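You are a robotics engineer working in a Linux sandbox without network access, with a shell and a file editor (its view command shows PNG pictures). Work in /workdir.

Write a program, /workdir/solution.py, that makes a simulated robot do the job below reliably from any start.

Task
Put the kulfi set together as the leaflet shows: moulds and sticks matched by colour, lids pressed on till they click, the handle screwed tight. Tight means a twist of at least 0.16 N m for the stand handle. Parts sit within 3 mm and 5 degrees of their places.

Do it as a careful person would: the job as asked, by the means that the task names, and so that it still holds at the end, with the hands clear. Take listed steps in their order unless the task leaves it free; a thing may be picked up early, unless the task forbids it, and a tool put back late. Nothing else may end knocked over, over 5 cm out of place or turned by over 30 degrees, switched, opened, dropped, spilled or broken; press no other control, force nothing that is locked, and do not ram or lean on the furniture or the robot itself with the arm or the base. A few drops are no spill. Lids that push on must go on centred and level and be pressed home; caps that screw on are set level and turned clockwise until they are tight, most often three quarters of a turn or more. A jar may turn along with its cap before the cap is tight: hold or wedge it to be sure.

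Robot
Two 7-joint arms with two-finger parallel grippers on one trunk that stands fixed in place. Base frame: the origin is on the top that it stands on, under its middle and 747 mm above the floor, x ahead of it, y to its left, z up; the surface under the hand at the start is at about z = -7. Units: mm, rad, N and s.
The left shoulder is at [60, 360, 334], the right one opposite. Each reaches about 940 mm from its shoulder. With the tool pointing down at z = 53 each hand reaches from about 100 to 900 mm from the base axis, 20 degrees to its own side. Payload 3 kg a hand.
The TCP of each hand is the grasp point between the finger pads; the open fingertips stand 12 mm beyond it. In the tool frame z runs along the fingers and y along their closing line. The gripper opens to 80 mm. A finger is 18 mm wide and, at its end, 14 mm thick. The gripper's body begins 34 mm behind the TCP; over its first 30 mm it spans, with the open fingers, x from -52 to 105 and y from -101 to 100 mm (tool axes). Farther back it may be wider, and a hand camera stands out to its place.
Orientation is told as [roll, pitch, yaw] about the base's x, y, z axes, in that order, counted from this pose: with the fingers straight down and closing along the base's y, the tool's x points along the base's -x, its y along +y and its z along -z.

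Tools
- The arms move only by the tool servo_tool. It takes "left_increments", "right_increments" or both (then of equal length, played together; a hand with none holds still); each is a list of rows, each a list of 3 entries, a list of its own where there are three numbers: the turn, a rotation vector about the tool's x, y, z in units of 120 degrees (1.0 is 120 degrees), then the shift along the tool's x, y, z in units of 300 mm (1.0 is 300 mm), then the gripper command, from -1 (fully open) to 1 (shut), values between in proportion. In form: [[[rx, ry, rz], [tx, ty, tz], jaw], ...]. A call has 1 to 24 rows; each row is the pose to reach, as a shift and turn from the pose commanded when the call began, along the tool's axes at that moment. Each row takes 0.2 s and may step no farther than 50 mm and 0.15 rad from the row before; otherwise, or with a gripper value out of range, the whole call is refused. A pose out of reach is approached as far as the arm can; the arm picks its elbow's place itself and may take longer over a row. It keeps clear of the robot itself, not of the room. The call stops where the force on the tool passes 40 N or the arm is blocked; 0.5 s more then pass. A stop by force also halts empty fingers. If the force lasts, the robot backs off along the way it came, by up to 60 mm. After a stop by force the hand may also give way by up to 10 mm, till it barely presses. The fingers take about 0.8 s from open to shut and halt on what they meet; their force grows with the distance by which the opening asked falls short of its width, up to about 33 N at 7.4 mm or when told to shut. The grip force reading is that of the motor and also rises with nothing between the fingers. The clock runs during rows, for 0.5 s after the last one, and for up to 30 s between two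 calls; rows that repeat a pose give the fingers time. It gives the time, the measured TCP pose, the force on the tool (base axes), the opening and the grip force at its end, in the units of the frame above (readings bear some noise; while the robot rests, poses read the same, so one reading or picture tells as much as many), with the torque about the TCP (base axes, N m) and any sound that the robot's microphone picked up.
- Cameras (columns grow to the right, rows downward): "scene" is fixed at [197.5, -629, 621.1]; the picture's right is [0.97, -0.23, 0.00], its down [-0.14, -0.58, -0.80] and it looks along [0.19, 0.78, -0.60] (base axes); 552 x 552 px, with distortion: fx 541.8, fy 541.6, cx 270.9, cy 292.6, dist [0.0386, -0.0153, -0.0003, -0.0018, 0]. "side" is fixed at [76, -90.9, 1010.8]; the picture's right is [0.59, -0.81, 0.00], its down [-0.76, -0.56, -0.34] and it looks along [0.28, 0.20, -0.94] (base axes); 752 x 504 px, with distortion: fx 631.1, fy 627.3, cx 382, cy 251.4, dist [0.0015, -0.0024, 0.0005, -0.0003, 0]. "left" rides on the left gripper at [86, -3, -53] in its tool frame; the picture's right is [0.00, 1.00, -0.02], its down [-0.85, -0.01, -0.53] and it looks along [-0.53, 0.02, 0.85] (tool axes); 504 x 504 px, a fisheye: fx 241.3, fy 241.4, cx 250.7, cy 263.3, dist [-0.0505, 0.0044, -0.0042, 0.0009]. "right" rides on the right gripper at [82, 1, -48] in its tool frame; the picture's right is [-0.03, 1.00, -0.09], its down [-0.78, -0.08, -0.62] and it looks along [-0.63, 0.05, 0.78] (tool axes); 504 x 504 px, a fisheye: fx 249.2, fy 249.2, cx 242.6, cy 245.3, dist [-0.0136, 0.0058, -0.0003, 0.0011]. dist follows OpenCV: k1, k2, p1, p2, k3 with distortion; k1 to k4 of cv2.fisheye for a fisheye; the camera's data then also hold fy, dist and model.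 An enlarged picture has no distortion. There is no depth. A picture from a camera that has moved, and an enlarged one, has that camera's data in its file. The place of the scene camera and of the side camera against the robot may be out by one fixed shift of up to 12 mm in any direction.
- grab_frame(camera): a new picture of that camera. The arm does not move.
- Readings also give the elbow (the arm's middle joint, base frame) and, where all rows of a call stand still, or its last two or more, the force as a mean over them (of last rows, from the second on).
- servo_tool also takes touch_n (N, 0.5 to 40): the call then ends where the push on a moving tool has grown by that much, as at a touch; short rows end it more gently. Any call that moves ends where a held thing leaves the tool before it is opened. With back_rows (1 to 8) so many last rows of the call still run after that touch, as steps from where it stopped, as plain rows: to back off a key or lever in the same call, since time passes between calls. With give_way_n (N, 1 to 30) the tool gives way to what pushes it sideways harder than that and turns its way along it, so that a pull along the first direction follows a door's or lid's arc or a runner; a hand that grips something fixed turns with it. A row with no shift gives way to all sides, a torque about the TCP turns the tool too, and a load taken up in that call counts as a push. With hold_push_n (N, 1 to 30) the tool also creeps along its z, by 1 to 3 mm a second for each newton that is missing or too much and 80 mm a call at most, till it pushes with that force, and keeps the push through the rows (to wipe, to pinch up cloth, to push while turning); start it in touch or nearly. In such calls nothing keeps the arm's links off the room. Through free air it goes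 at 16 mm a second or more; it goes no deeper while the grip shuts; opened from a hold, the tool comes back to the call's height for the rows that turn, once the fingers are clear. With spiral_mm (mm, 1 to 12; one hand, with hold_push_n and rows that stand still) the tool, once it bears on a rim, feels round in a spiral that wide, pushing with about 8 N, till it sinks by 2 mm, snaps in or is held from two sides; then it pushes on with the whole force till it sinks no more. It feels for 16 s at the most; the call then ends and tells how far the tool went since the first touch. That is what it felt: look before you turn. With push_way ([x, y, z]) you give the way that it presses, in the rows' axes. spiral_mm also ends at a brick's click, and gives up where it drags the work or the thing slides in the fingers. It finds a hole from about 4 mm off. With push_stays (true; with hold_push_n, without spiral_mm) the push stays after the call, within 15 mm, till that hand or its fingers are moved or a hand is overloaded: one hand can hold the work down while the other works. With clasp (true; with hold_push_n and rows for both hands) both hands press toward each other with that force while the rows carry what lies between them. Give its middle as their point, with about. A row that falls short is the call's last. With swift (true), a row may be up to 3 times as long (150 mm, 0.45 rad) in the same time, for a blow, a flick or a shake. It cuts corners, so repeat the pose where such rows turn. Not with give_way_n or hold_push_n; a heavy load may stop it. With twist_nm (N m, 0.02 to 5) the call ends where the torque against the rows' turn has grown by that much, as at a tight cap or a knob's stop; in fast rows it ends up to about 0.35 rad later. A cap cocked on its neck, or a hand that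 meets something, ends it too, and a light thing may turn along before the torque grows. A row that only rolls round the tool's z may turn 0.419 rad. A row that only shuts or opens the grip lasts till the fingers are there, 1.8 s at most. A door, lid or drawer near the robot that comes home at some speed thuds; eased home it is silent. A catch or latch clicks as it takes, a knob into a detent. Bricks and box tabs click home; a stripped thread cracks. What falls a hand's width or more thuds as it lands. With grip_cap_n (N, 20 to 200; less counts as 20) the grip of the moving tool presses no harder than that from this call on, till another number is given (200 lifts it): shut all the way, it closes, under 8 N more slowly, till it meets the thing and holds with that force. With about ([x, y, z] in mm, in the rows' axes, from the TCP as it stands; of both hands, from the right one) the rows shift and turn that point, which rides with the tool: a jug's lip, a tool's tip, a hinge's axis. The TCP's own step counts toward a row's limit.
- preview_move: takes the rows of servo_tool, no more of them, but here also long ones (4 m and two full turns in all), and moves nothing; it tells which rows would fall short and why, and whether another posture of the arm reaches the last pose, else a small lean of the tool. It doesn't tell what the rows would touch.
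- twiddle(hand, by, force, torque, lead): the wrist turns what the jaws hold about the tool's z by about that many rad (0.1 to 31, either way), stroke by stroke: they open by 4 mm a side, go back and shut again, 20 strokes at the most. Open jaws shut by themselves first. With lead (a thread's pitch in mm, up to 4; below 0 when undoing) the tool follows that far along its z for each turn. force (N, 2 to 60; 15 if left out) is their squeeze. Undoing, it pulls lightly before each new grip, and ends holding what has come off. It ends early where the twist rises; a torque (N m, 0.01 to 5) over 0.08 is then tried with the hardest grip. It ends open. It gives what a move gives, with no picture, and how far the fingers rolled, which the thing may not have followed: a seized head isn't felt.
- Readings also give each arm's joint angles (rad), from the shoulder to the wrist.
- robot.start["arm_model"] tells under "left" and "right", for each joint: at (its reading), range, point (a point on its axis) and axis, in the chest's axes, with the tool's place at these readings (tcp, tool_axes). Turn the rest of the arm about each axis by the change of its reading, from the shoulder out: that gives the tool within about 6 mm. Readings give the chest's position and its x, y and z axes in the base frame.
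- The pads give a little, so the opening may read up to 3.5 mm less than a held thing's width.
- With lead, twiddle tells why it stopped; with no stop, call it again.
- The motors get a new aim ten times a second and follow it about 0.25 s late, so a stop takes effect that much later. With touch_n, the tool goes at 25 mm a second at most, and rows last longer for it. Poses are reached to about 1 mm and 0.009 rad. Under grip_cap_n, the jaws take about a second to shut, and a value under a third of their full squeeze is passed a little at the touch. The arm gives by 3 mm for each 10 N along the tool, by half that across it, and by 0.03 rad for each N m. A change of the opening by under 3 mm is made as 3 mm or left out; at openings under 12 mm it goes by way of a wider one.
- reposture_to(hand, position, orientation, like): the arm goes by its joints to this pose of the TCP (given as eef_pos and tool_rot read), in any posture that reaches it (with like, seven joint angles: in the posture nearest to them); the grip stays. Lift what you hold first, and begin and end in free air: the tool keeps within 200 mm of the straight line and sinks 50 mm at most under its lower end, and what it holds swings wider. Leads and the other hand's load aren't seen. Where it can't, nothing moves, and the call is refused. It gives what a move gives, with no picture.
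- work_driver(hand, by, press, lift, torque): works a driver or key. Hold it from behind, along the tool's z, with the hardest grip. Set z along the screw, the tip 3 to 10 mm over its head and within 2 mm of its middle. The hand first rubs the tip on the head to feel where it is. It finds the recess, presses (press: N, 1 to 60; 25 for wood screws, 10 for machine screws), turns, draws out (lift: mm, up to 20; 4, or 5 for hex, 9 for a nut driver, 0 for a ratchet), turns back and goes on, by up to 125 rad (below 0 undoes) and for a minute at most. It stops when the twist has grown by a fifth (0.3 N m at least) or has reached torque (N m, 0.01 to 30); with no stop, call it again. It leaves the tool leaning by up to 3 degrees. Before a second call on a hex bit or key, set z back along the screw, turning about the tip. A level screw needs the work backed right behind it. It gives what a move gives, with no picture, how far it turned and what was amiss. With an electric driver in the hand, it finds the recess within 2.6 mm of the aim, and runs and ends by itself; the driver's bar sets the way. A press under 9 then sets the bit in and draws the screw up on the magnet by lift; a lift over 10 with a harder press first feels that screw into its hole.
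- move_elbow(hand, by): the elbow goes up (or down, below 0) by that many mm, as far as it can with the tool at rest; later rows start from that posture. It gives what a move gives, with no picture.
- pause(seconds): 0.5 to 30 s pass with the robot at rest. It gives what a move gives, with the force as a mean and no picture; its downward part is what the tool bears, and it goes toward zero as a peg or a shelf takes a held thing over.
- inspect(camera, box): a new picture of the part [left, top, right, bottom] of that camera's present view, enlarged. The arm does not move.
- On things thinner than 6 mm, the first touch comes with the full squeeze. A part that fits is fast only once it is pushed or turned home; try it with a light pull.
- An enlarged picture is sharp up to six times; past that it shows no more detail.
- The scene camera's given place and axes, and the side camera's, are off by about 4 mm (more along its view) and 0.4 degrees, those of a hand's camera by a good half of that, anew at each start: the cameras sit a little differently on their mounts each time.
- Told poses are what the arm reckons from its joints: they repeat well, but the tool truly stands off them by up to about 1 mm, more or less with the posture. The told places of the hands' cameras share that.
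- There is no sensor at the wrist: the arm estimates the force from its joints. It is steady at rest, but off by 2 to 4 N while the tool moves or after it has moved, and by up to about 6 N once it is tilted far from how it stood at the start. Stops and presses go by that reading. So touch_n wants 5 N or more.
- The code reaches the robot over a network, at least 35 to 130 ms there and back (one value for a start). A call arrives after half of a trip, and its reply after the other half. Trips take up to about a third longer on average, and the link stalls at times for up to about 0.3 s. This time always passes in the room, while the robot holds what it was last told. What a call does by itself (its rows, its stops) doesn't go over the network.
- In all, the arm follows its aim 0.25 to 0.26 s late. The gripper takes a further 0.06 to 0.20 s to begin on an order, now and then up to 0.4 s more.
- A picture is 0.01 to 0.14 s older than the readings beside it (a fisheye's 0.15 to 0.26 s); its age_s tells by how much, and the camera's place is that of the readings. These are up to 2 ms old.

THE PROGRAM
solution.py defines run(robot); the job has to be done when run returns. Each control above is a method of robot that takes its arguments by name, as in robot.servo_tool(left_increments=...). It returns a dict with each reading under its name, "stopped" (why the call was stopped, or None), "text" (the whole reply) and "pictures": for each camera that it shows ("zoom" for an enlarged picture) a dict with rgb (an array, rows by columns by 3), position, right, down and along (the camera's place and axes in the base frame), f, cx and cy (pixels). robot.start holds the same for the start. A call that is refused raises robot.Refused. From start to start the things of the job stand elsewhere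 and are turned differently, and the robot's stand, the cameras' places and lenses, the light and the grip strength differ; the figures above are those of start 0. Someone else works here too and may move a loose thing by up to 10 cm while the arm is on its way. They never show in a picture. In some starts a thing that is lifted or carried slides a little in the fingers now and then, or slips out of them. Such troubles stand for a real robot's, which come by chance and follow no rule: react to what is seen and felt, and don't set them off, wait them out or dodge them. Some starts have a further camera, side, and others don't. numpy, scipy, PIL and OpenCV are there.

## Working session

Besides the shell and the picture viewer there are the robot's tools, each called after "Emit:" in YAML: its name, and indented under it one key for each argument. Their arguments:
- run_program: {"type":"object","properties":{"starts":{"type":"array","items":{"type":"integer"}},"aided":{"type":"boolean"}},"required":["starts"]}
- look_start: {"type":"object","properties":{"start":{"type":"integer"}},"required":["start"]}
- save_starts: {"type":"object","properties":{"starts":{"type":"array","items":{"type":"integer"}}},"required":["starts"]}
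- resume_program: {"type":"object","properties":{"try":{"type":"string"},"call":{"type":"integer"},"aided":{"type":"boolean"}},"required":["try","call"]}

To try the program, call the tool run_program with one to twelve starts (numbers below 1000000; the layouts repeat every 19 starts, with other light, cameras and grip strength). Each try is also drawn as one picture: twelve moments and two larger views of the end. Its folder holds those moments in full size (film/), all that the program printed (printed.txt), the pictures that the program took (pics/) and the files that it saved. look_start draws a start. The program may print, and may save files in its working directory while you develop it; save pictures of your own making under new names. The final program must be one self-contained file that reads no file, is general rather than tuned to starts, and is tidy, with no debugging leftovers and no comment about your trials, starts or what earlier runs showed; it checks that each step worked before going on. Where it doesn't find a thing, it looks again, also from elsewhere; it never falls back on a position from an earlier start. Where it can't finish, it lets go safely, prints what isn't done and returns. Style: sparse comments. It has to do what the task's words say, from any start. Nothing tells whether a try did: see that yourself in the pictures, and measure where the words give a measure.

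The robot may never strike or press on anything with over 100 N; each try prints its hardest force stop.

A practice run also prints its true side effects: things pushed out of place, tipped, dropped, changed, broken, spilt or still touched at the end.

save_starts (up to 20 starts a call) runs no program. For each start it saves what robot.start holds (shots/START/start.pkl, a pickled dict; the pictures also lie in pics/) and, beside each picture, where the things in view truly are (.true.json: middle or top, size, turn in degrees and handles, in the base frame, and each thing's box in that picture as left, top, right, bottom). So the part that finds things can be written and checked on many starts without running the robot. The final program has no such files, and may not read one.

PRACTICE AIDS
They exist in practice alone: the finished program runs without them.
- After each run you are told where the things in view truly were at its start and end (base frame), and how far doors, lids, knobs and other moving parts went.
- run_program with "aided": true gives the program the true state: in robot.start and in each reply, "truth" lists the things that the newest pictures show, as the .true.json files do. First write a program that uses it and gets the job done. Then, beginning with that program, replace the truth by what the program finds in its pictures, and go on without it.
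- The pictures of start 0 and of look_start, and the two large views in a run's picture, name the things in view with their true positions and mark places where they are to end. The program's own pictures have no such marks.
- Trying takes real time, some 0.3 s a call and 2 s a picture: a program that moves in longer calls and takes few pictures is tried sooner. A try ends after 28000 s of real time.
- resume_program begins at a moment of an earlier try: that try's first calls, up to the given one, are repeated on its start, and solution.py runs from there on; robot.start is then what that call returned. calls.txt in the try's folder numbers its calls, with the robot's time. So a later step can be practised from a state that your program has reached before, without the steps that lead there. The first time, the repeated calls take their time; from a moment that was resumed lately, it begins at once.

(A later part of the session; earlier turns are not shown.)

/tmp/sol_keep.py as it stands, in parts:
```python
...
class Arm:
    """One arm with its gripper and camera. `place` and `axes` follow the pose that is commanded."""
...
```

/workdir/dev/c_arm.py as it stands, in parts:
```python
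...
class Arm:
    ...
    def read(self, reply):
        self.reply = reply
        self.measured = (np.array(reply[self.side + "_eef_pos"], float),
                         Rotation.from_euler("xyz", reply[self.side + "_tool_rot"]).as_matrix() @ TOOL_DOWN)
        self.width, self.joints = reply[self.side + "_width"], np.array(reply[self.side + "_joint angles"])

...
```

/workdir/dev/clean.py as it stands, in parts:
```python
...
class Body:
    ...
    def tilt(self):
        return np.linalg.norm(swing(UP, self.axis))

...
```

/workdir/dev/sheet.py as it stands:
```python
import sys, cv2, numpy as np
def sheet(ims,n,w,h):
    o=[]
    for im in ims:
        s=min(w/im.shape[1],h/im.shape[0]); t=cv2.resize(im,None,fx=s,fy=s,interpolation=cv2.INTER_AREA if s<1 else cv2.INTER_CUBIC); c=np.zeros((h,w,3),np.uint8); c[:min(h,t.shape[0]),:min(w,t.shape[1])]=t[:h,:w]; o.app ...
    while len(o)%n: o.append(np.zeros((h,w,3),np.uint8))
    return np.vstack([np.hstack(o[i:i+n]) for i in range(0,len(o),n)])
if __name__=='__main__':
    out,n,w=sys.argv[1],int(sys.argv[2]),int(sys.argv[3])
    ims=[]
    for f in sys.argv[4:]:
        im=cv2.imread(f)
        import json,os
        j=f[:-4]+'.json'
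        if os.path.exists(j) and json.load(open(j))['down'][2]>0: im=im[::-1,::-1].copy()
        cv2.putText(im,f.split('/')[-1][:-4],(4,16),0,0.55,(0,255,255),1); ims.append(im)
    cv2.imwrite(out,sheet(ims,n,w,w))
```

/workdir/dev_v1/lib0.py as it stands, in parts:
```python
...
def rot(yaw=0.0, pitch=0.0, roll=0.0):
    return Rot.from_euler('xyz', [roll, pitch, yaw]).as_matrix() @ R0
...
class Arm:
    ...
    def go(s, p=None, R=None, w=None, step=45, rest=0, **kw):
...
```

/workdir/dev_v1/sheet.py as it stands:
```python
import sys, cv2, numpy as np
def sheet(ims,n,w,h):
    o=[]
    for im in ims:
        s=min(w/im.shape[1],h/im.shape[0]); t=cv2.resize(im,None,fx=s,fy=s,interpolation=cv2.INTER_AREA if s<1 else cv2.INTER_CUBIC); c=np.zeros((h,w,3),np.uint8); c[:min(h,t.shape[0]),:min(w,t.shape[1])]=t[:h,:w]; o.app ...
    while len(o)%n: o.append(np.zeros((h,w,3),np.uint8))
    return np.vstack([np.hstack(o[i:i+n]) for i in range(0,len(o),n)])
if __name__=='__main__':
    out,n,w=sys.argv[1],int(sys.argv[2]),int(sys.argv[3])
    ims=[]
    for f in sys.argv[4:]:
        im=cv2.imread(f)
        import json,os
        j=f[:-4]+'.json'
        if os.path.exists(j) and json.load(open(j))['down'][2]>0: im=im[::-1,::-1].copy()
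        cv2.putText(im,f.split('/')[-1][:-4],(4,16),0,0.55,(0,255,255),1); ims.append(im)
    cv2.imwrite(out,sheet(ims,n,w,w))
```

View /workdir/runs/015_start13/film.png

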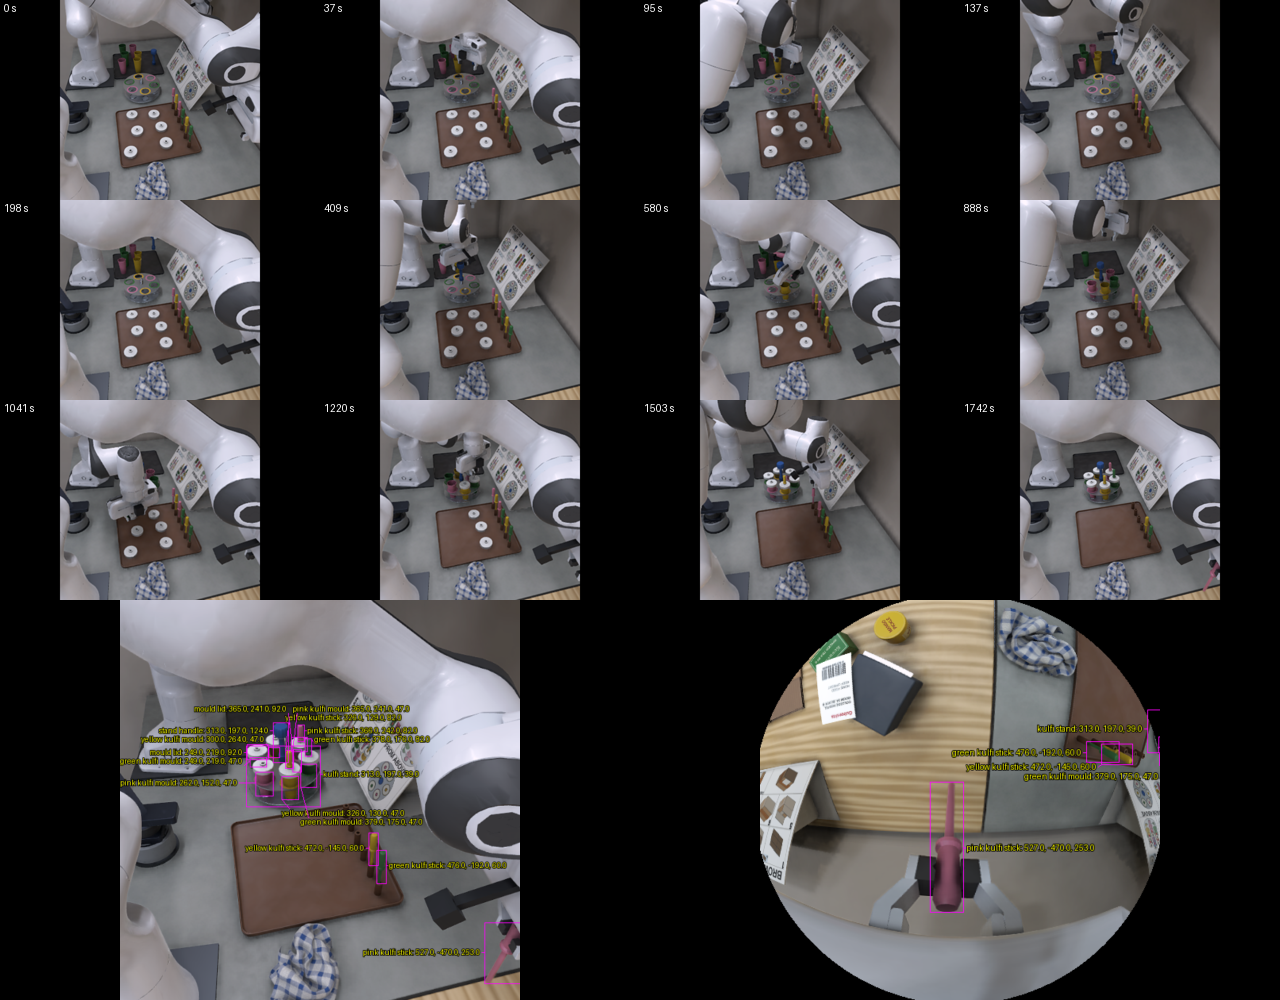

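```bash
cd /workdir && awk '/^\[7[3-6][0-9] /' runs/015_start3/log.txt | cut -c1-130 | tail -24 | head -12; for s in 6 11 13 16; do echo "== $s"; grep -B1 -A7 TROUBLE runs/015_start$s/log.txt | grep -v "spot_stand\|blocked" | cut -c1-150 | head -30; done; python dev/rec.py runs/015_start3 764,766,900 3 450
```

```text
[756 1176s]   fit locate_held yellow stick q0.33 d[0.1 0.  1.6] tilt0.9/33.5
[756 1176s]   fit locate_held yellow stick q0.28 d[1.2 4.  9.2] tilt2.8/25.7
[756 1176s]   fit locate_held yellow stick q0.37 d[-0.2 -1.3  4.9] tilt3.1/8.3 err[ 1.5  7.4 31. ] tt1
[756 1176s]   fit locate_held yellow stick q0.52 d[-0.3 -1.4  6.9] tilt4.7/4.7 err[-0.9 -0.7 32.2] tt1
[756 1176s]   fit locate_held yellow stick q0.51 d[ 0.8  3.6 -3.3] tilt4.1/7.4 err[-1.9 -3.7 22.9] tt1
[756 1176s]   fit locate_held yellow stick q0.33 d[ 0.7  3.9 -6.2] tilt5.7/17.3 err[ -4.1 -11.2  22.6] tt1
[756 1176s]   fit locate_held yellow stick q0.30 d[-0.1  1.1  8.6] tilt2.6/36.9
[756 1176s]   fit locate_held yellow stick q0.29 d[1.6 7.7 7.5] tilt3.9/42.0
[757 1176s]   fit locate_held yellow stick q0.56 d[-0.2 -0.  -1.5] tilt0.2/4.5 err[-1.  -0.8 30.7] tt1
[763 1180s]   fit locate_held yellow stick q0.47 d[0.  0.  1.3] tilt0.3/0.2 err[-1.7 -3.7 31.4] tt5
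[765 1182s]   fit locate_held yellow stick q0.33 d[0.4 2.  3.5] tilt4.6/50.6
[765 1182s]   fit locate_held yellow stick q0.27 d[-1.6 -6.6  0.3] tilt11.6/23.0 err[ 1.9  9.4 37.5] tt5
== 6
[753 1215s]   fit locate_stand stand q0.47 d[-0.8  0.4  0. ] yaw0.0 err[-1.2  0.2] tt0
[753 1215s] TROUBLE the stand is not where it was
[787 1252s] SURVEY 6 views 4 of 4 cpu1 stand [357.9 -23.7  -9. ] | ys464,357 ys473,220 gs476,172 ps466,313
[797 1270s]   fit locate_held green stick q0.95 d[0.  0.2 0.1] tilt0.3/0.4 err[-0.2  0.1 -0.8] tt0
[797 1270s]   fit locate_stand stand q0.50 d[-0.4  1.6  0. ] yaw-0.3 err[-0.5  0.9] tt0
[797 1270s] TROUBLE the stand is not where it was
[831 1310s] SURVEY 6 views 4 of 4 cpu1 stand [357.6 -23.7  -9. ] | ys463,356 ys473,220 gs477,172 ps466,313
[841 1326s]   fit locate_held green stick q0.90 d[-0. -0.  0.] tilt0.1/0.6 err[-0.6 -0.  -0.6] tt0
[841 1326s]   fit locate_stand stand q0.84 d[-0.9  1.   0. ] yaw-0.0 err[-1.3  0.3] tt0
[841 1326s]  SEAT green stick 2 q [0.58, -0.37, 0.37, 2.53, 0.16, 0.96, -0.48]
[845 1331s]   fit locate_held green stick q0.91 d[-0.  0. -0.] tilt0.0/0.3 err[-0.   0.2 -0.1] tt1
[846 1331s]   fit locate white lid q0.93 d[ 0.6  0.7 -0.1] tilt0.0/0.0 err[-0.3  0.6 -0.3] tt0
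--
[874 1371s]   fit locate_stand stand q0.27 d[ 0.   0.2 -0. ] yaw-0.8 err[-0.6  0.7] tt0
[874 1371s] TROUBLE the stand is not where it was
[908 1409s] SURVEY 6 views 3 of 3 cpu1 stand [357.3 -23.7  -9. ] | ys464,357 ps467,313 gs477,172
[917 1423s]   fit locate_held yellow stick q0.85 d[-1.1  1.2  0.8] tilt1.7/0.2 err[-0.2  0.  -0.7] tt0
[917 1423s]   fit locate_stand stand q0.86 d[-0.4  0.7  0. ] yaw0.1 err[-1. -0.] tt0
[917 1423s]  SEAT yellow stick 1 q [0.5, -0.29, 0.3, 2.47, 0.1, 0.96, -0.19]
[921 1429s]   fit locate_held yellow stick q0.84 d[-0.1  0.1  0.1] tilt0.1/0.3 err[-1.  -0.5  0.1] tt0
[922 1429s]   fit locate white lid q0.94 d[0.2 1.4 0. ] tilt0.0/0.0
== 11
[212 398s]   fit locate green mould q0.02 d[ 0.1  0.7 -0.1] tilt0.0/0.1
[212 398s] TROUBLE the green mould is not where it was
[247 440s] SURVEY 6 views 17 of 17 cpu3 stand [351.9  91.5  -3.1] | pm251,296 pm255,488 ym225,379 ym311,350 gm395,273 wl233,-164 wl334,-267 wl354,-164
[247 440s] PLAN green mould [394.7 273.3   0.9] az1.00 right lean12 w46.1 cost0.8/0.5 cpu2
[258 465s]   fit locate green mould q0.98 d[ 1.4 -0.1 -1.6] tilt0.1/0.1 err[ 0.1 -0.8 -0.1] tt0
[262 470s]   fit locate green mould q0.98 d[ 0.1 -0.1  0.4] tilt0.1/0.1 err[ 0.2 -0.9  0.3] tt0
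[264 474s]   feel 8 free left over [0.2 0.7 0.5] F [-1.  -0.6  1.9]
[265 476s]   width 42.6 q [0.92, 0.84, 0.15, 1.47, 0.14, 0.84, 1.46]
[273 490s]   fit locate_held green mould q0.95 d[0.2 0.2 0.2] tilt0.6/1.1 err[ 0.5 -0.3  1.1] tt1
--
[802 1324s]   !! servo_tool stopped in row 5 (right hand): the held thing left the tool; the commanded pose is now the measured one []
[802 1324s] TROUBLE the green stick slipped out of the fingers
[837 1365s]   refined green stick 6 0.47(0.54)[ 441. -351.   44.]t48 0.38(0.48)[ 431. -320.   96.]t146 0.37(0.70)[307.  44.  84.]t4
[837 1365s] SURVEY 6 views 4 of 4 cpu4 stand [352.   92.   -3.1] | gs429,-219 ps430,-171 ys426,-261 gs426,-309
[837 1365s] PLAN green stick [ 426.2 -309.1    0.9] az1.00 right lean0 w14.1 cost0.2/0.1 cpu1
[847 1385s]   fit locate green stick q0.92 d[ 0.3  1.1 -0.6] tilt0.1/0.1 err[-0.5 -1.   1.1] tt0
[850 1388s]   fit locate green stick q0.92 d[ 0.1 -0.1 -0.2] tilt0.1/0.2 err[-0.3 -1.1  0.9] tt0
[852 1392s]   feel 8 free left over [-0.2  0.1 -0.3] F [-2.   0.6  1.8]
[853 1393s]   width 13.5 q [0.14, -0.01, 0.0, 2.82, 0.01, 0.32, -0.65]
--
[974 1592s]   fit locate_stand stand q0.36 d[ 0.4  2.5 -0. ] yaw-0.3 err[1.1 0.3] tt0
[974 1592s] TROUBLE the stand is not where it was
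[1009 1636s] SURVEY 6 views 0 of 0 cpu1 stand [352.1  91.9  -3.1] | 
[1020 1654s]   fit locate_held green stick q0.93 d[-0.1  0.1  0.1] tilt0.1/0.3 err[-0.3  0.   0.7] tt1
[1020 1654s]   fit locate_stand stand q0.87 d[ 0.9 -0.1  0. ] yaw-0.1 err[-0.  -1.2] tt0
[1020 1654s]  SEAT green stick 2 q [0.09, -0.68, 0.61, 2.67, 0.57, 1.25, 0.72]
[1024 1660s]   fit locate_held green stick q0.85 d[-0.1  0.1  0.2] tilt0.2/0.4 err[-0.4  0.5  1.4] tt0
[1025 1660s]   fit locate white lid q0.95 d[ 0.8  1.7 -0.4] tilt0.0/0.0
[1027 1668s]   feel 6 touch left over [0.8 0.1 6.8] F [-1.2 -1.8  3. ]
== 13
[212 434s]   fit locate pink mould q0.09 d[ 9.5 -5.5 -0.3] tilt0.0/0.0
[212 434s] TROUBLE the pink mould is not where it was
[247 479s]   refined pink mould 6 0.88(0.99)[328. 553.  17.]t85 0.81(0.92)[327. 553.  18.]t83 0.67(0.81)[325. 553.  19.]t105
[247 479s]   refined yellow mould 6 0.87(0.86)[310. 464.  40.]t1 0.86(0.82)[310. 463.  40.]t1 0.77(0.85)[310. 479.  37.]t20
[247 479s]   refined yellow stick 6 0.61(0.74)[ 472. -145.  101.]t175 0.53(0.60)[ 484. -164.   37.]t64 0.53(0.60)[ 496. -205.   19.]t71
[247 479s]   refined green stick 6 0.46(0.60)[404. 195.  31.]t53 0.45(0.59)[405. 208.  26.]t65 0.43(0.51)[388. 143.  75.]t136
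[247 479s] SURVEY 6 views 18 of 18 cpu16 stand [313.3 196.5  -5.5] | pm212,388 ym303,389 gm232,470 gm215,571 wl238,-194 wl250,16 wl270,-88 wl379,-79 w
[271 532s]   refined pink mould 3 0.95(1.00)[330. 554.  16.]t84 0.80(0.70)[330. 554.  16.]t84 0.60(0.79)[334. 558.  26.]t97
[271 532s]   BOOK pink mould loose [ 73.5 281.8  10.1] tilt84.2  err[0.6 0.4 0.4] tt85
--
[930 1660s]   fit locate_stand stand q0.48 d[1.5 2.1 0. ] yaw-0.2 err[1.  1.5] tt0
[930 1660s] TROUBLE the stand is not where it was
[965 1707s]   refined green stick 6 0.52(0.61)[ 476. -189.   86.]t140 0.48(0.51)[ 503. -241.   36.]t51 0.47(0.57)[ 515. -225.   43.]t52
[965 1707s] SURVEY 6 views 2 of 2 cpu4 stand [314.4 195.9  -5.5] | ys471,-144 gs475,-191
== 16
[522 886s]   fit locate white lid q0.00 d[0. 0. 0.] tilt0.0/0.1
[522 886s] TROUBLE the white lid is not where it was
[557 927s]   refined yellow stick 6 0.63(0.84)[502. 368.  98.]t175 0.52(0.57)[493. 352.  91.]t122 0.51(0.68)[512. 383.  89.]t161
[600 974s] SURVEY 14 views 10 of 10 cpu10 stand [352.  116.9  -3.1] | wl290,356 wl330,422 wl374,340 wl406,472 ps510,541 ps504,453 ys502,368 ys507,498 
[600 974s] PLAN white lid [406.3 471.6   0.9] az1.00 left lean0 w14.8 cost0.5/0.0 cpu0
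[607 989s]   fit locate white lid q0.98 d[ 1.6  1.  -0.3] tilt0.0/0.0 err[1.  0.7 0.5] tt0
[611 995s]   fit locate white lid q0.96 d[-0.4 -0.3 -0.1] tilt0.0/0.1 err[0.6 0.4 0.4] tt0
[613 999s]   feel 6 touch left over [ 0.4 -0.1  3. ] F [-0.9 -0.8  1. ]
```

View /workdir/my/a.png

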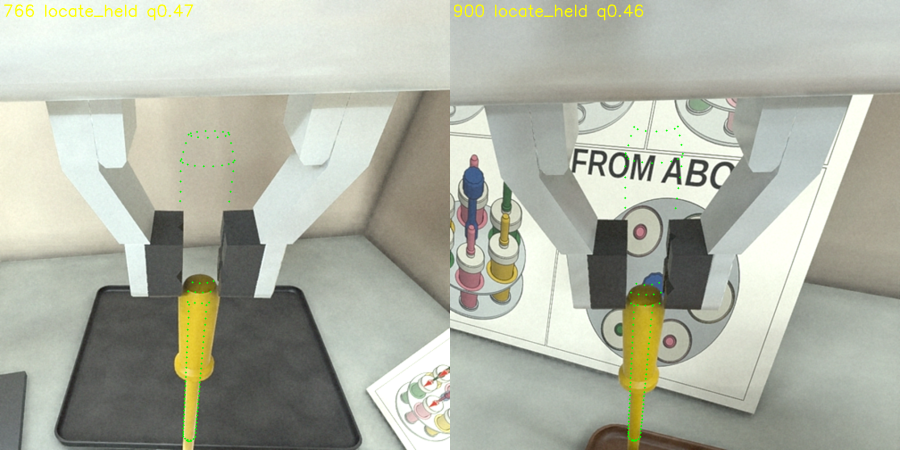

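```bash
cd /workdir && cat > dev/st.py <<'E'
# st.py runs... : statistics from logs
import sys,re,collections,numpy as np
np.set_printoptions(suppress=True,precision=1,linewidth=200)
Q=collections.defaultdict(list); B=collections.defaultdict(list); E=collections.defaultdict(list); S=collections.defaultdict(list)
vec=lambda s:np.array(s.split(),float)
for run in sys.argv[1:]:
    L=open(run+'/log.txt').read().split('\n'); tag=run.split('start')[1]; seat=None; tries=0
    for i,l in enumerate(L):
        n=l.split(' ')[0][1:]
        m=re.search(r'fit (\w+) (?:\w+ )?(\w+) q([\d.]+) d\[(.*?)\](?:.*err\[(.*?)\])?',l)
        if m and sum(x.startswith(f'[{n} ') and 'fit' in x for x in L[max(i-4,0):i+5])<4:
            Q[m[1],m[2]].append((float(m[3]),f'{tag}:{n}'))
            if m[5]: E[m[1],m[2]].append(np.linalg.norm(vec(m[5])))
            if m[1]=='locate_held' and np.linalg.norm(vec(m[4]))>2.5: print('slide',tag,l[:110])
        m=re.search(r'BOOK \w+ (\w+) (\w+) \[(.*?)\] tilt([\d.]+)',l)
        if m:
            if m[2]=='home': B[m[1]].append(np.r_[np.hypot(*vec(m[3])[:2]),vec(m[3])[2],float(m[4])])
            elif np.linalg.norm(vec(m[3]))<40: print('not home',tag,l[:110])
        m=re.search(r'SEAT \w+ (\w+)',l)
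        if m: seat=m[1]; tries=0
        if 'PLAN' in l or 'STAGE' in l: seat=None
        m=re.search(r'feel (\d+) (\w+) left over \[(.*?)\]',l)
        if m and seat:
            S[seat,m[1]].append(vec(m[3])[2])
            if m[1]=='6':
                tries+=1
                if tries>1: print('retry',tag,n,seat)
for k,v in sorted(Q.items()): v.sort(); print(k,len(v),'med',v[len(v)//2][0],v[:3],'err',np.percentile(E[k] or [0],[50,90,100]))
for k,v in B.items(): print('home',k,len(v),np.min(v,0),np.median(v,0),np.max(v,0))
for k,v in S.items(): print('seat',k,len(v),np.percentile(v,[0,10,50,90,100]))
E
python dev/st.py runs/015_*; awk '/^\[7[45][0-9] /' runs/015_start3/log.txt | cut -c1-130 | head -7; grep -h "force on the tool\|passed" runs/015*/log.txt | cut -c1-200; OMP_NUM_THREADS=1 python dev/shape.py stick runs/015_start{6,11,13,16}
```

```text
slide 16 [771 1246s]   fit locate_held white lid q0.98 d[-1.7 -0.9 -1.7] tilt0.6/0.7
slide 3 [766 1182s]   fit locate_held yellow stick q0.47 d[-0.2 -0.3 -2.5] tilt0.2/4.3 err[-2.2 -5.2 34.2] tt5
slide 3 [890 1342s]   fit locate_held yellow stick q0.38 d[1.2 0.4 2.2] tilt0.8/0.6 err[-5.3 -0.3 33.2] tt8
('locate', 'handle') 22 med 0.73 [(0.6, '6:167'), (0.67, '16:207'), (0.68, '11:164')] err [0.8 1.6 1.7]
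('locate', 'lid') 149 med 0.96 [(0.0, '16:522'), (0.86, '3:412'), (0.87, '3:492')] err [1.  1.7 2.1]
('locate', 'mould') 159 med 0.97 [(0.02, '11:212'), (0.02, '1:207'), (0.09, '13:212')] err [0.9 1.5 6.1]
('locate', 'stick') 83 med 0.92 [(0.8, '6:710'), (0.82, '6:707'), (0.83, '6:743')] err [1.  1.7 2.3]
('locate_held', 'handle') 27 med 0.67 [(0.6, '3:151'), (0.61, '3:148'), (0.61, '3:154')] err [0.9 1.4 1.6]
('locate_held', 'lid') 86 med 0.93 [(0.77, '1:703'), (0.77, '1:747'), (0.81, '11:637')] err [1.1 1.7 2.5]
('locate_held', 'mould') 82 med 0.92 [(0.76, '13:543'), (0.81, '13:435'), (0.81, '16:351')] err [1.  1.5 2.1]
('locate_held', 'stick') 64 med 0.9 [(0.36, '3:893'), (0.38, '3:890'), (0.43, '3:897')] err [ 1.  29.5 36.7]
('locate_stand', 'stand') 255 med 0.94 [(0.27, '6:874'), (0.36, '11:974'), (0.47, '1:894')] err [0.9 1.9 2.9]
('spot_stand', 'stand') 7 med 0.46 [(0.19, '13:965'), (0.24, '16:168'), (0.3, '13:965')] err [1.3 1.4 1.4]
home handle 6 [ 0.4 -0.4  0. ] [0.9 0.1 0.2] [1.1 0.6 0.3]
home mould 36 [ 0.1 -0.6  0. ] [ 0.6 -0.3  0.2] [1.6 0.2 0.6]
home lid 36 [ 0.1 -0.5  0. ] [ 0.8 -0.2  0.1] [1.5 0.4 0.2]
home stick 25 [ 0.5 -0.6  0.3] [ 1.2 -0.3  0.5] [2.4 0.1 0.7]
seat ('handle', '6') 6 [11.7 11.7 12.2 12.6 12.7]
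seat ('mould', '6') 36 [6.4 6.6 6.9 7.5 8. ]
seat ('lid', '6') 36 [7.5 7.7 8.1 8.4 8.8]
seat ('lid', '24') 36 [16.7 16.9 17.7 17.9 18.1]
seat ('stick', '6') 25 [5.8 6.1 6.3 6.7 7.2]
seat ('stick', '14') 25 [8.8 9.1 9.3 9.7 9.8]
seat ('stick', '8') 1 [10.6 10.6 10.6 10.6 10.6]
[740 1156s]   fit locate yellow stick q0.93 d[ 1.2 -0.9 -1.1] tilt1.2/1.2 err[ 0.2 -0.2  0.1] tt1
[743 1158s]   fit locate yellow stick q0.93 d[-0.2 -0.1 -0.1] tilt0.1/1.2 err[-0.  -0.3 -0. ] tt1
[745 1162s]   feel 8 free left over [ 0.3  0.1 -0.9] F [ 1.7 -0.1  1.1]
[746 1163s]   width 12.2 q [0.29, 0.15, 0.11, 2.65, -0.08, 0.36, 1.14]
[754 1175s]   fit locate_held yellow stick q0.45 d[-0.1 -0.4  1.3] tilt1.1/1.1 err[-0.7  0.3 26.6] tt1
[756 1176s]   fit locate_held yellow stick q0.44 d[ 0.2  0.2 -1. ] tilt4.2/50.0
[756 1176s]   fit locate_held yellow stick q0.33 d[0.1 0.  1.6] tilt0.9/33.5
[311 529s]   !! servo_tool stopped in row 2 (left hand): the force on the tool passed its limit at 40 N (the readings are from after the stop); the commanded pose is now the measured one []
[671 1136s]   !! servo_tool stopped in row 13 (right hand): the force on the tool changed by as much as was asked; the commanded pose now lies on the row's line, as far along as the tool got ['heard: 
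[711 1202s]   !! servo_tool stopped in row 10 (left hand): the force on the tool changed by as much as was asked; the commanded pose now lies on the row's line, as far along as the tool got ['heard: s
[751 1265s]   !! servo_tool stopped in row 14 (right hand): the force on the tool changed by as much as was asked; the commanded pose now lies on the row's line, as far along as the tool got ['heard: 
[788 1321s]   !! servo_tool stopped in row 10 (right hand): the force on the tool changed by as much as was asked; the commanded pose now lies on the row's line, as far along as the tool got ['heard: 
[824 1377s]   !! servo_tool stopped in row 11 (right hand): the force on the tool changed by as much as was asked; the commanded pose now lies on the row's line, as far along as the tool got ['heard: 
[864 1444s]   !! servo_tool stopped in row 9 (left hand): the force on the tool changed by as much as was asked; the commanded pose now lies on the row's line, as far along as the tool got ['heard: sn
[465 806s]   !! servo_tool stopped in row 11 (left hand): the force on the tool changed by as much as was asked; the commanded pose now lies on the row's line, as far along as the tool got ['heard: sn
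[500 856s]   !! servo_tool stopped in row 11 (left hand): the force on the tool changed by as much as was asked; the commanded pose now lies on the row's line, as far along as the tool got ['heard: sn
[539 919s]   !! servo_tool stopped in row 11 (right hand): the force on the tool changed by as much as was asked; the commanded pose now lies on the row's line, as far along as the tool got ['heard: s
[574 969s]   !! servo_tool stopped in row 11 (right hand): the force on the tool changed by as much as was asked; the commanded pose now lies on the row's line, as far along as the tool got ['heard: s
[641 1077s]   !! servo_tool stopped in row 11 (right hand): the force on the tool changed by as much as was asked; the commanded pose now lies on the row's line, as far along as the tool got ['heard: 
[713 1192s]   !! servo_tool stopped in row 10 (left hand): the force on the tool changed by as much as was asked; the commanded pose now lies on the row's line, as far along as the tool got ['heard: s
[586 1080s]   !! servo_tool stopped in row 9 (left hand): the force on the tool changed by as much as was asked; the commanded pose now lies on the row's line, as far along as the tool got ['heard: sn
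[626 1146s]   !! servo_tool stopped in row 12 (right hand): the force on the tool changed by as much as was asked; the commanded pose now lies on the row's line, as far along as the tool got ['heard: 
[667 1218s]   !! servo_tool stopped in row 10 (left hand): the force on the tool changed by as much as was asked; the commanded pose now lies on the row's line, as far along as the tool got ['heard: s
[708 1286s]   !! servo_tool stopped in row 11 (right hand): the force on the tool changed by as much as was asked; the commanded pose now lies on the row's line, as far along as the tool got ['heard: 
[745 1343s]   !! servo_tool stopped in row 11 (right hand): the force on the tool changed by as much as was asked; the commanded pose now lies on the row's line, as far along as the tool got ['heard: 
[783 1407s]   !! servo_tool stopped in row 11 (right hand): the force on the tool changed by as much as was asked; the commanded pose now lies on the row's line, as far along as the tool got ['heard: 
[471 819s]   !! servo_tool stopped in row 11 (left hand): the force on the tool changed by as much as was asked; the commanded pose now lies on the row's line, as far along as the tool got ['heard: sn
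[506 867s]   !! servo_tool stopped in row 10 (left hand): the force on the tool changed by as much as was asked; the commanded pose now lies on the row's line, as far along as the tool got ['heard: sn
[630 1025s]   !! servo_tool stopped in row 11 (left hand): the force on the tool changed by as much as was asked; the commanded pose now lies on the row's line, as far along as the tool got ['heard: s
[666 1073s]   !! servo_tool stopped in row 10 (left hand): the force on the tool changed by as much as was asked; the commanded pose now lies on the row's line, as far along as the tool got ['heard: s
[722 1164s]   !! servo_tool stopped in row 8 (right hand): the force on the tool passed its limit at 40 N (the readings are from after the stop); the commanded pose is now the measured one []
[739 1191s]   !! servo_tool stopped in row 13 (right hand): the force on the tool changed by as much as was asked; the commanded pose now lies on the row's line, as far along as the tool got ['heard: 
[815 1317s]   !! servo_tool stopped in row 12 (right hand): the force on the tool changed by as much as was asked; the commanded pose now lies on the row's line, as far along as the tool got ['heard: 
[396 656s]   !! servo_tool stopped in row 9 (left hand): the force on the tool changed by as much as was asked; the commanded pose now lies on the row's line, as far along as the tool got ['heard: sna
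[431 701s]   !! servo_tool stopped in row 9 (left hand): the force on the tool changed by as much as was asked; the commanded pose now lies on the row's line, as far along as the tool got ['heard: sna
[471 761s]   !! servo_tool stopped in row 12 (right hand): the force on the tool changed by as much as was asked; the commanded pose now lies on the row's line, as far along as the tool got ['heard: s
[511 824s]   !! servo_tool stopped in row 9 (left hand): the force on the tool changed by as much as was asked; the commanded pose now lies on the row's line, as far along as the tool got ['heard: sna
[547 872s]   !! servo_tool stopped in row 9 (left hand): the force on the tool changed by as much as was asked; the commanded pose now lies on the row's line, as far along as the tool got ['heard: sna
[587 933s]   !! servo_tool stopped in row 12 (right hand): the force on the tool changed by as much as was asked; the commanded pose now lies on the row's line, as far along as the tool got ['heard: s
[403 691s]   !! servo_tool stopped in row 9 (right hand): the force on the tool changed by as much as was asked; the commanded pose now lies on the row's line, as far along as the tool got ['heard: sn
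[437 738s]   !! servo_tool stopped in row 10 (right hand): the force on the tool changed by as much as was asked; the commanded pose now lies on the row's line, as far along as the tool got ['heard: s
[476 794s]   !! servo_tool stopped in row 10 (left hand): the force on the tool changed by as much as was asked; the commanded pose now lies on the row's line, as far along as the tool got ['heard: sn
[548 913s]   !! servo_tool stopped in row 11 (right hand): the force on the tool changed by as much as was asked; the commanded pose now lies on the row's line, as far along as the tool got ['heard: s
[615 1007s]   !! servo_tool stopped in row 10 (right hand): the force on the tool changed by as much as was asked; the commanded pose now lies on the row's line, as far along as the tool got ['heard: 
[691 1127s]   !! servo_tool stopped in row 10 (right hand): the force on the tool changed by as much as was asked; the commanded pose now lies on the row's line, as far along as the tool got ['heard: 
114 views 114
[1.5 0. ] -> [1.46 0.  ] +- [0.14 0.  ] support 0.97 of 124
[2.85 2.5 ] -> [2.86 2.75] +- [0.02 0.26] support 0.86 of 335
[ 2.85 75.  ] -> [ 2.95 75.  ] +- [0.02 1.5 ] support 0.00 of 0
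[ 7.7  75.05] -> [ 7.66 75.35] +- [0.02 0.06] support 0.97 of 1378
[ 7.7 78.5] -> [ 7.69 78.32] +- [0.01 0.05] support 0.96 of 1763
[ 6.  80.5] -> [ 5.96 80.26] +- [0.02 0.05] support 0.96 of 1076
[  6.5 109. ] -> [  6.57 109.06] +- [0.01 0.05] support 0.61 of 1479
[  4.7 114. ] -> [  4.81 114.01] +- [0.01 0.02] support 0.91 of 1680
runs/015_start6 33 [-0.31 -0.01 -0.41] [0.3  0.29 0.21]
runs/015_start11 33 [-0.01 -0.44  0.37] [0.32 0.51 0.31]
runs/015_start13 18 [ 0.13 -0.38  0.19] [0.42 0.24 0.23]
runs/015_start16 30 [ 0.73 -0.33  0.11] [0.37 0.37 0.28]
```

```bash
cd /workdir && awk '/^\[3(0[0-9]|1[0-6]) /' runs/015_start1/log.txt | cut -c1-130; awk '/^\[7(1[0-9]|2[0-3]) /' runs/015_start16/log.txt | cut -c1-130; OMP_NUM_THREADS=1 python dev/shape.py handle runs/015_start{3,6,11,13,16} | head -8; python dev/rec.py runs/015_start3 $(grep "fit locate.* handle" runs/015_start3/log.txt | cut -d' ' -f1 | tr -d '[' | uniq -u | sed -n '2p;3p;$p' | paste -sd,) 3 450
cp solution.py /tmp/sol_keep.py; cat dev/lib0.py > solution.py; cat >> solution.py <<'E'
def run(robot):
    L,R=Arm(robot,'left'),Arm(robot,'right')
    L.go([430,380,300],rot(0)); o=[]
    for x in (380,420,460,500,540):
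        R.go([x,-60,290],rot(0)); r=R.go([x,-60,470],touch_n=5); o.append((x,int(R.mp[2]))); R.go([x,-60,290])
    print(o)
E
```

```text
[304 519s]   fit locate yellow mould q0.97 d[ 0.1  1.  -1.3] tilt0.1/0.1 err[ 0.1 -0.1 -0.3] tt0
[308 524s]   fit locate yellow mould q0.98 d[-0.2 -0.2  0.1] tilt0.0/0.1 err[-0.2 -0.3 -0.2] tt0
[310 528s]   feel 8 free left over [ 0.1 -0.2  0.1] F [ 2.2 -1.   1.6]
[311 529s]   !! servo_tool stopped in row 2 (left hand): the force on the tool passed its limit at 40 N (the readings are from aft
[311 529s]   width 42.2 q [-0.24, 0.01, 0.22, 2.81, -0.0, 0.74, -0.01]
[716 1157s]   fit locate white lid q0.97 d[-0.9  0.4 -1.2] tilt0.0/0.0
[720 1161s]   fit locate white lid q0.99 d[ 0.2  0.  -0.3] tilt0.0/0.0
[722 1164s]   !! servo_tool stopped in row 8 (right hand): the force on the tool passed its limit at 40 N (the readings are from a
[722 1164s]   feel 6 touch left over [0.3 0.6 3.6] F [-0.3 -0.8  0.4]
39 views 39
[10.5  0. ] -> [10.48  0.  ] +- [0.03 0.  ] support 0.90 of 643
[10.6 14.9] -> [10.64 14.88] +- [0.02 0.09] support 0.82 of 971
[ 6.7 22. ] -> [ 6.72 23.41] +- [0.02 0.18] support 0.37 of 428
[ 6.7 61.2] -> [ 6.71 61.71] +- [0.04 0.09] support 0.98 of 56
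[16.4 70.7] -> [16.25 70.44] +- [0.04 0.07] support 0.78 of 836
[16.6 87.8] -> [16.78 87.47] +- [0.03 0.06] support 0.48 of 999
[14.3 91.8] -> [14.36 91.8 ] +- [0.03 0.02] support 0.61 of 1770
```

View /workdir/my/a.png

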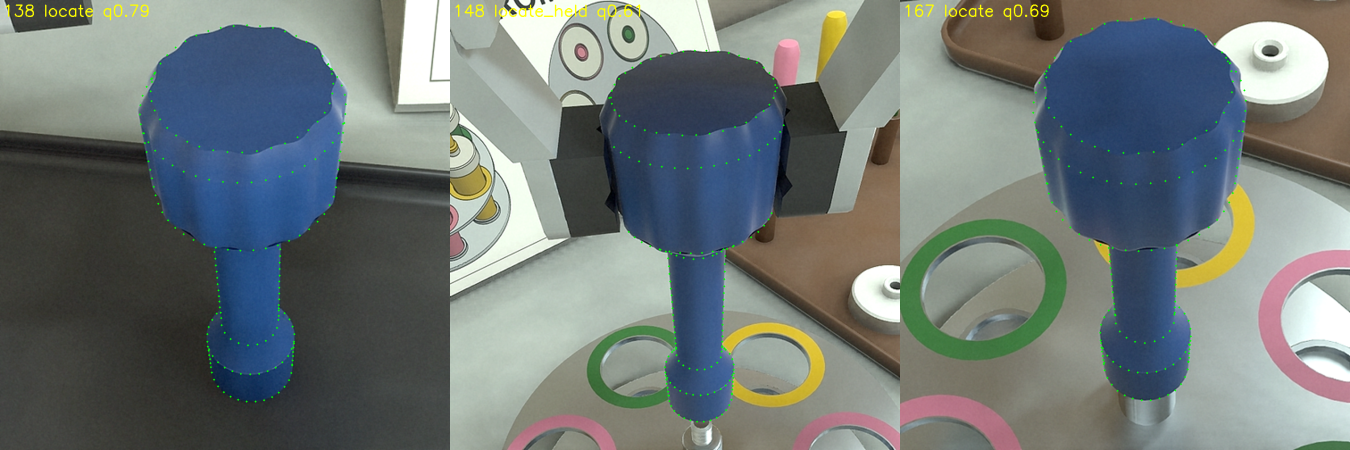

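Emit:
run_program:
  starts: [1,2,17]
  aided: true

```text
start 1: the program ran to its end; ended at 38 s after 16 calls; force stops 0; side effects: none; picture: runs/016_start1/film.png
truly, at the start (base frame, mm): kulfi stand middle [282.0, 199.0, 41.0], turned 96.0 degrees; yellow kulfi mould middle [253.0, 457.0, 45.0], turned -45.0 degrees; yellow kulfi stick middle [462.0, -21.0, 62.0], turned -89.0 degrees; green kulfi mould middle [342.0, 555.0, 45.0], turned 39.0 degrees; green kulfi stick middle [461.0, -114.0, 62.0], turned -89.0 degrees; pink kulfi mould middle [375.0, 441.0, 45.0], turned 137.0 degrees; pink kulfi stick middle [459.0, 24.0, 62.0], turned -89.0 degrees; yellow kulfi mould middle [341.0, 364.0, 45.0], turned -132.0 degrees; yellow kulfi stick middle [464.0, -159.0, 62.0], turned -89.0 degrees; green kulfi mould middle [283.0, 379.0, 45.0], turned 62.0 degrees; green kulfi stick middle [466.0, -208.0, 62.0], turned -89.0 degrees; pink kulfi mould middle [284.0, 546.0, 45.0], turned 127.0 degrees; pink kulfi stick middle [462.0, -69.0, 62.0], turned -89.0 degrees; stand handle middle [465.0, 431.0, 50.0], turned -21.0 degrees; mould lid middle [383.0, -102.0, 9.0], turned -92.0 degrees; mould lid middle [268.0, -6.0, 9.0], turned 84.0 degrees
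truly, at the end (base frame, mm): kulfi stand middle [282.0, 199.0, 41.0], turned 96.0 degrees; yellow kulfi mould middle [253.0, 457.0, 45.0], turned -45.0 degrees; yellow kulfi stick middle [462.0, -21.0, 62.0], turned -89.0 degrees; green kulfi mould middle [342.0, 555.0, 45.0], turned 39.0 degrees; green kulfi stick middle [461.0, -114.0, 62.0], turned -89.0 degrees; pink kulfi mould middle [375.0, 441.0, 45.0], turned 137.0 degrees; pink kulfi stick middle [459.0, 24.0, 62.0], turned -89.0 degrees; yellow kulfi mould middle [341.0, 364.0, 45.0], turned -132.0 degrees; yellow kulfi stick middle [464.0, -159.0, 62.0], turned -89.0 degrees; green kulfi mould middle [283.0, 379.0, 45.0], turned 62.0 degrees; green kulfi stick middle [466.0, -208.0, 62.0], turned -89.0 degrees; pink kulfi mould middle [284.0, 546.0, 45.0], turned 127.0 degrees; pink kulfi stick middle [462.0, -69.0, 62.0], turned -89.0 degrees; stand handle middle [465.0, 431.0, 50.0], turned -21.0 degrees; mould lid middle [383.0, -102.0, 9.0], turned -92.0 degrees; mould lid middle [268.0, -6.0, 9.0], turned 84.0 degrees
[(380, 470), (420, 385), (460, 368), (500, 366), (540, 366)]

start 2: the program ran to its end; ended at 38 s after 16 calls; force stops 0; side effects: none; picture: runs/016_start2/film.png
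truly, at the start (base frame, mm): kulfi stand middle [389.0, 212.0, 46.0], turned -69.0 degrees; yellow kulfi mould middle [406.0, 463.0, 48.0], turned -60.0 degrees; yellow kulfi stick middle [446.0, -23.0, 66.0], turned -89.0 degrees; green kulfi mould middle [310.0, 484.0, 48.0], turned -74.0 degrees; green kulfi stick middle [448.0, -117.0, 66.0], turned -89.0 degrees; pink kulfi mould middle [277.0, 568.0, 48.0], turned -70.0 degrees; pink kulfi stick middle [445.0, 24.0, 66.0], turned -89.0 degrees; yellow kulfi mould middle [315.0, 391.0, 48.0], turned -79.0 degrees; yellow kulfi stick middle [449.0, -165.0, 66.0], turned -89.0 degrees; green kulfi mould middle [378.0, 579.0, 48.0], turned -92.0 degrees; green kulfi stick middle [450.0, -212.0, 66.0], turned -89.0 degrees; pink kulfi mould middle [380.0, 376.0, 48.0], turned -131.0 degrees; pink kulfi stick middle [447.0, -70.0, 66.0], turned -89.0 degrees; stand handle middle [485.0, 441.0, 54.0], turned -81.0 degrees; mould lid middle [326.0, -91.0, 13.0], turned -115.0 degrees; mould lid middle [235.0, -7.0, 13.0], turned 151.0 degrees
truly, at the end (base frame, mm): kulfi stand middle [389.0, 212.0, 46.0], turned -69.0 degrees; yellow kulfi mould middle [406.0, 463.0, 48.0], turned -60.0 degrees; yellow kulfi stick middle [446.0, -23.0, 66.0], turned -89.0 degrees; green kulfi mould middle [310.0, 484.0, 48.0], turned -74.0 degrees; green kulfi stick middle [448.0, -117.0, 66.0], turned -89.0 degrees; pink kulfi mould middle [277.0, 568.0, 48.0], turned -70.0 degrees; pink kulfi stick middle [445.0, 24.0, 66.0], turned -89.0 degrees; yellow kulfi mould middle [315.0, 391.0, 48.0], turned -79.0 degrees; yellow kulfi stick middle [449.0, -165.0, 66.0], turned -89.0 degrees; green kulfi mould middle [378.0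, 579.0, 48.0], turned -92.0 degrees; green kulfi stick middle [450.0, -212.0, 66.0], turned -89.0 degrees; pink kulfi mould middle [380.0, 376.0, 48.0], turned -131.0 degrees; pink kulfi stick middle [447.0, -70.0, 66.0], turned -89.0 degrees; stand handle middle [485.0, 441.0, 54.0], turned -81.0 degrees; mould lid middle [326.0, -91.0, 13.0], turned -115.0 degrees; mould lid middle [235.0, -7.0, 13.0], turned 151.0 degrees
[(380, 470), (420, 379), (460, 371), (500, 369), (540, 370)]

start 17: the program ran to its end; ended at 35 s after 16 calls; force stops 0; side effects: none; picture: runs/016_start17/film.png
truly, at the start (base frame, mm): kulfi stand middle [304.0, -117.0, 34.0], turned 75.0 degrees; yellow kulfi mould middle [291.0, -273.0, 37.0], turned 159.0 degrees; yellow kulfi stick middle [462.0, 229.0, 53.0], turned -90.0 degrees; green kulfi mould middle [364.0, -300.0, 37.0], turned -153.0 degrees; green kulfi stick middle [463.0, 144.0, 53.0], turned -90.0 degrees; pink kulfi mould middle [257.0, -437.0, 37.0], turned 64.0 degrees; pink kulfi stick middle [461.0, 271.0, 53.0], turned -90.0 degrees; yellow kulfi mould middle [263.0, -349.0, 37.0], turned 47.0 degrees; yellow kulfi stick middle [462.0, 103.0, 53.0], turned -90.0 degrees; green kulfi mould middle [352.0, -448.0, 37.0], turned 122.0 degrees; green kulfi stick middle [462.0, 61.0, 53.0], turned -90.0 degrees; pink kulfi mould middle [349.0, -394.0, 37.0], turned 42.0 degrees; pink kulfi stick middle [463.0, 187.0, 53.0], turned -90.0 degrees; stand handle middle [425.0, -399.0, 42.0], turned 139.0 degrees; mould lid middle [409.0, 157.0, 5.0], turned -69.0 degrees; mould lid middle [280.0, 234.0, 5.0], turned 114.0 degrees
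truly, at the end (base frame, mm): kulfi stand middle [304.0, -117.0, 34.0], turned 75.0 degrees; yellow kulfi mould middle [291.0, -273.0, 37.0], turned 159.0 degrees; yellow kulfi stick middle [462.0, 229.0, 53.0], turned -90.0 degrees; green kulfi mould middle [364.0, -300.0, 37.0], turned -153.0 degrees; green kulfi stick middle [463.0, 144.0, 53.0], turned -90.0 degrees; pink kulfi mould middle [257.0, -437.0, 37.0], turned 64.0 degrees; pink kulfi stick middle [461.0, 271.0, 53.0], turned -90.0 degrees; yellow kulfi mould middle [263.0, -349.0, 37.0], turned 47.0 degrees; yellow kulfi stick middle [462.0, 103.0, 53.0], turned -90.0 degrees; green kulfi mould middle [352.0, -448.0, 37.0], turned 122.0 degrees; green kulfi stick middle [462.0, 61.0, 53.0], turned -90.0 degrees; pink kulfi mould middle [349.0, -394.0, 37.0], turned 42.0 degrees; pink kulfi stick middle [463.0, 187.0, 53.0], turned -90.0 degrees; stand handle middle [425.0, -399.0, 42.0], turned 139.0 degrees; mould lid middle [409.0, 157.0, 5.0], turned -69.0 degrees; mould lid middle [280.0, 234.0, 5.0], turned 114.0 degrees
[(380, 470), (420, 372), (460, 364), (500, 363), (540, 363)]
```

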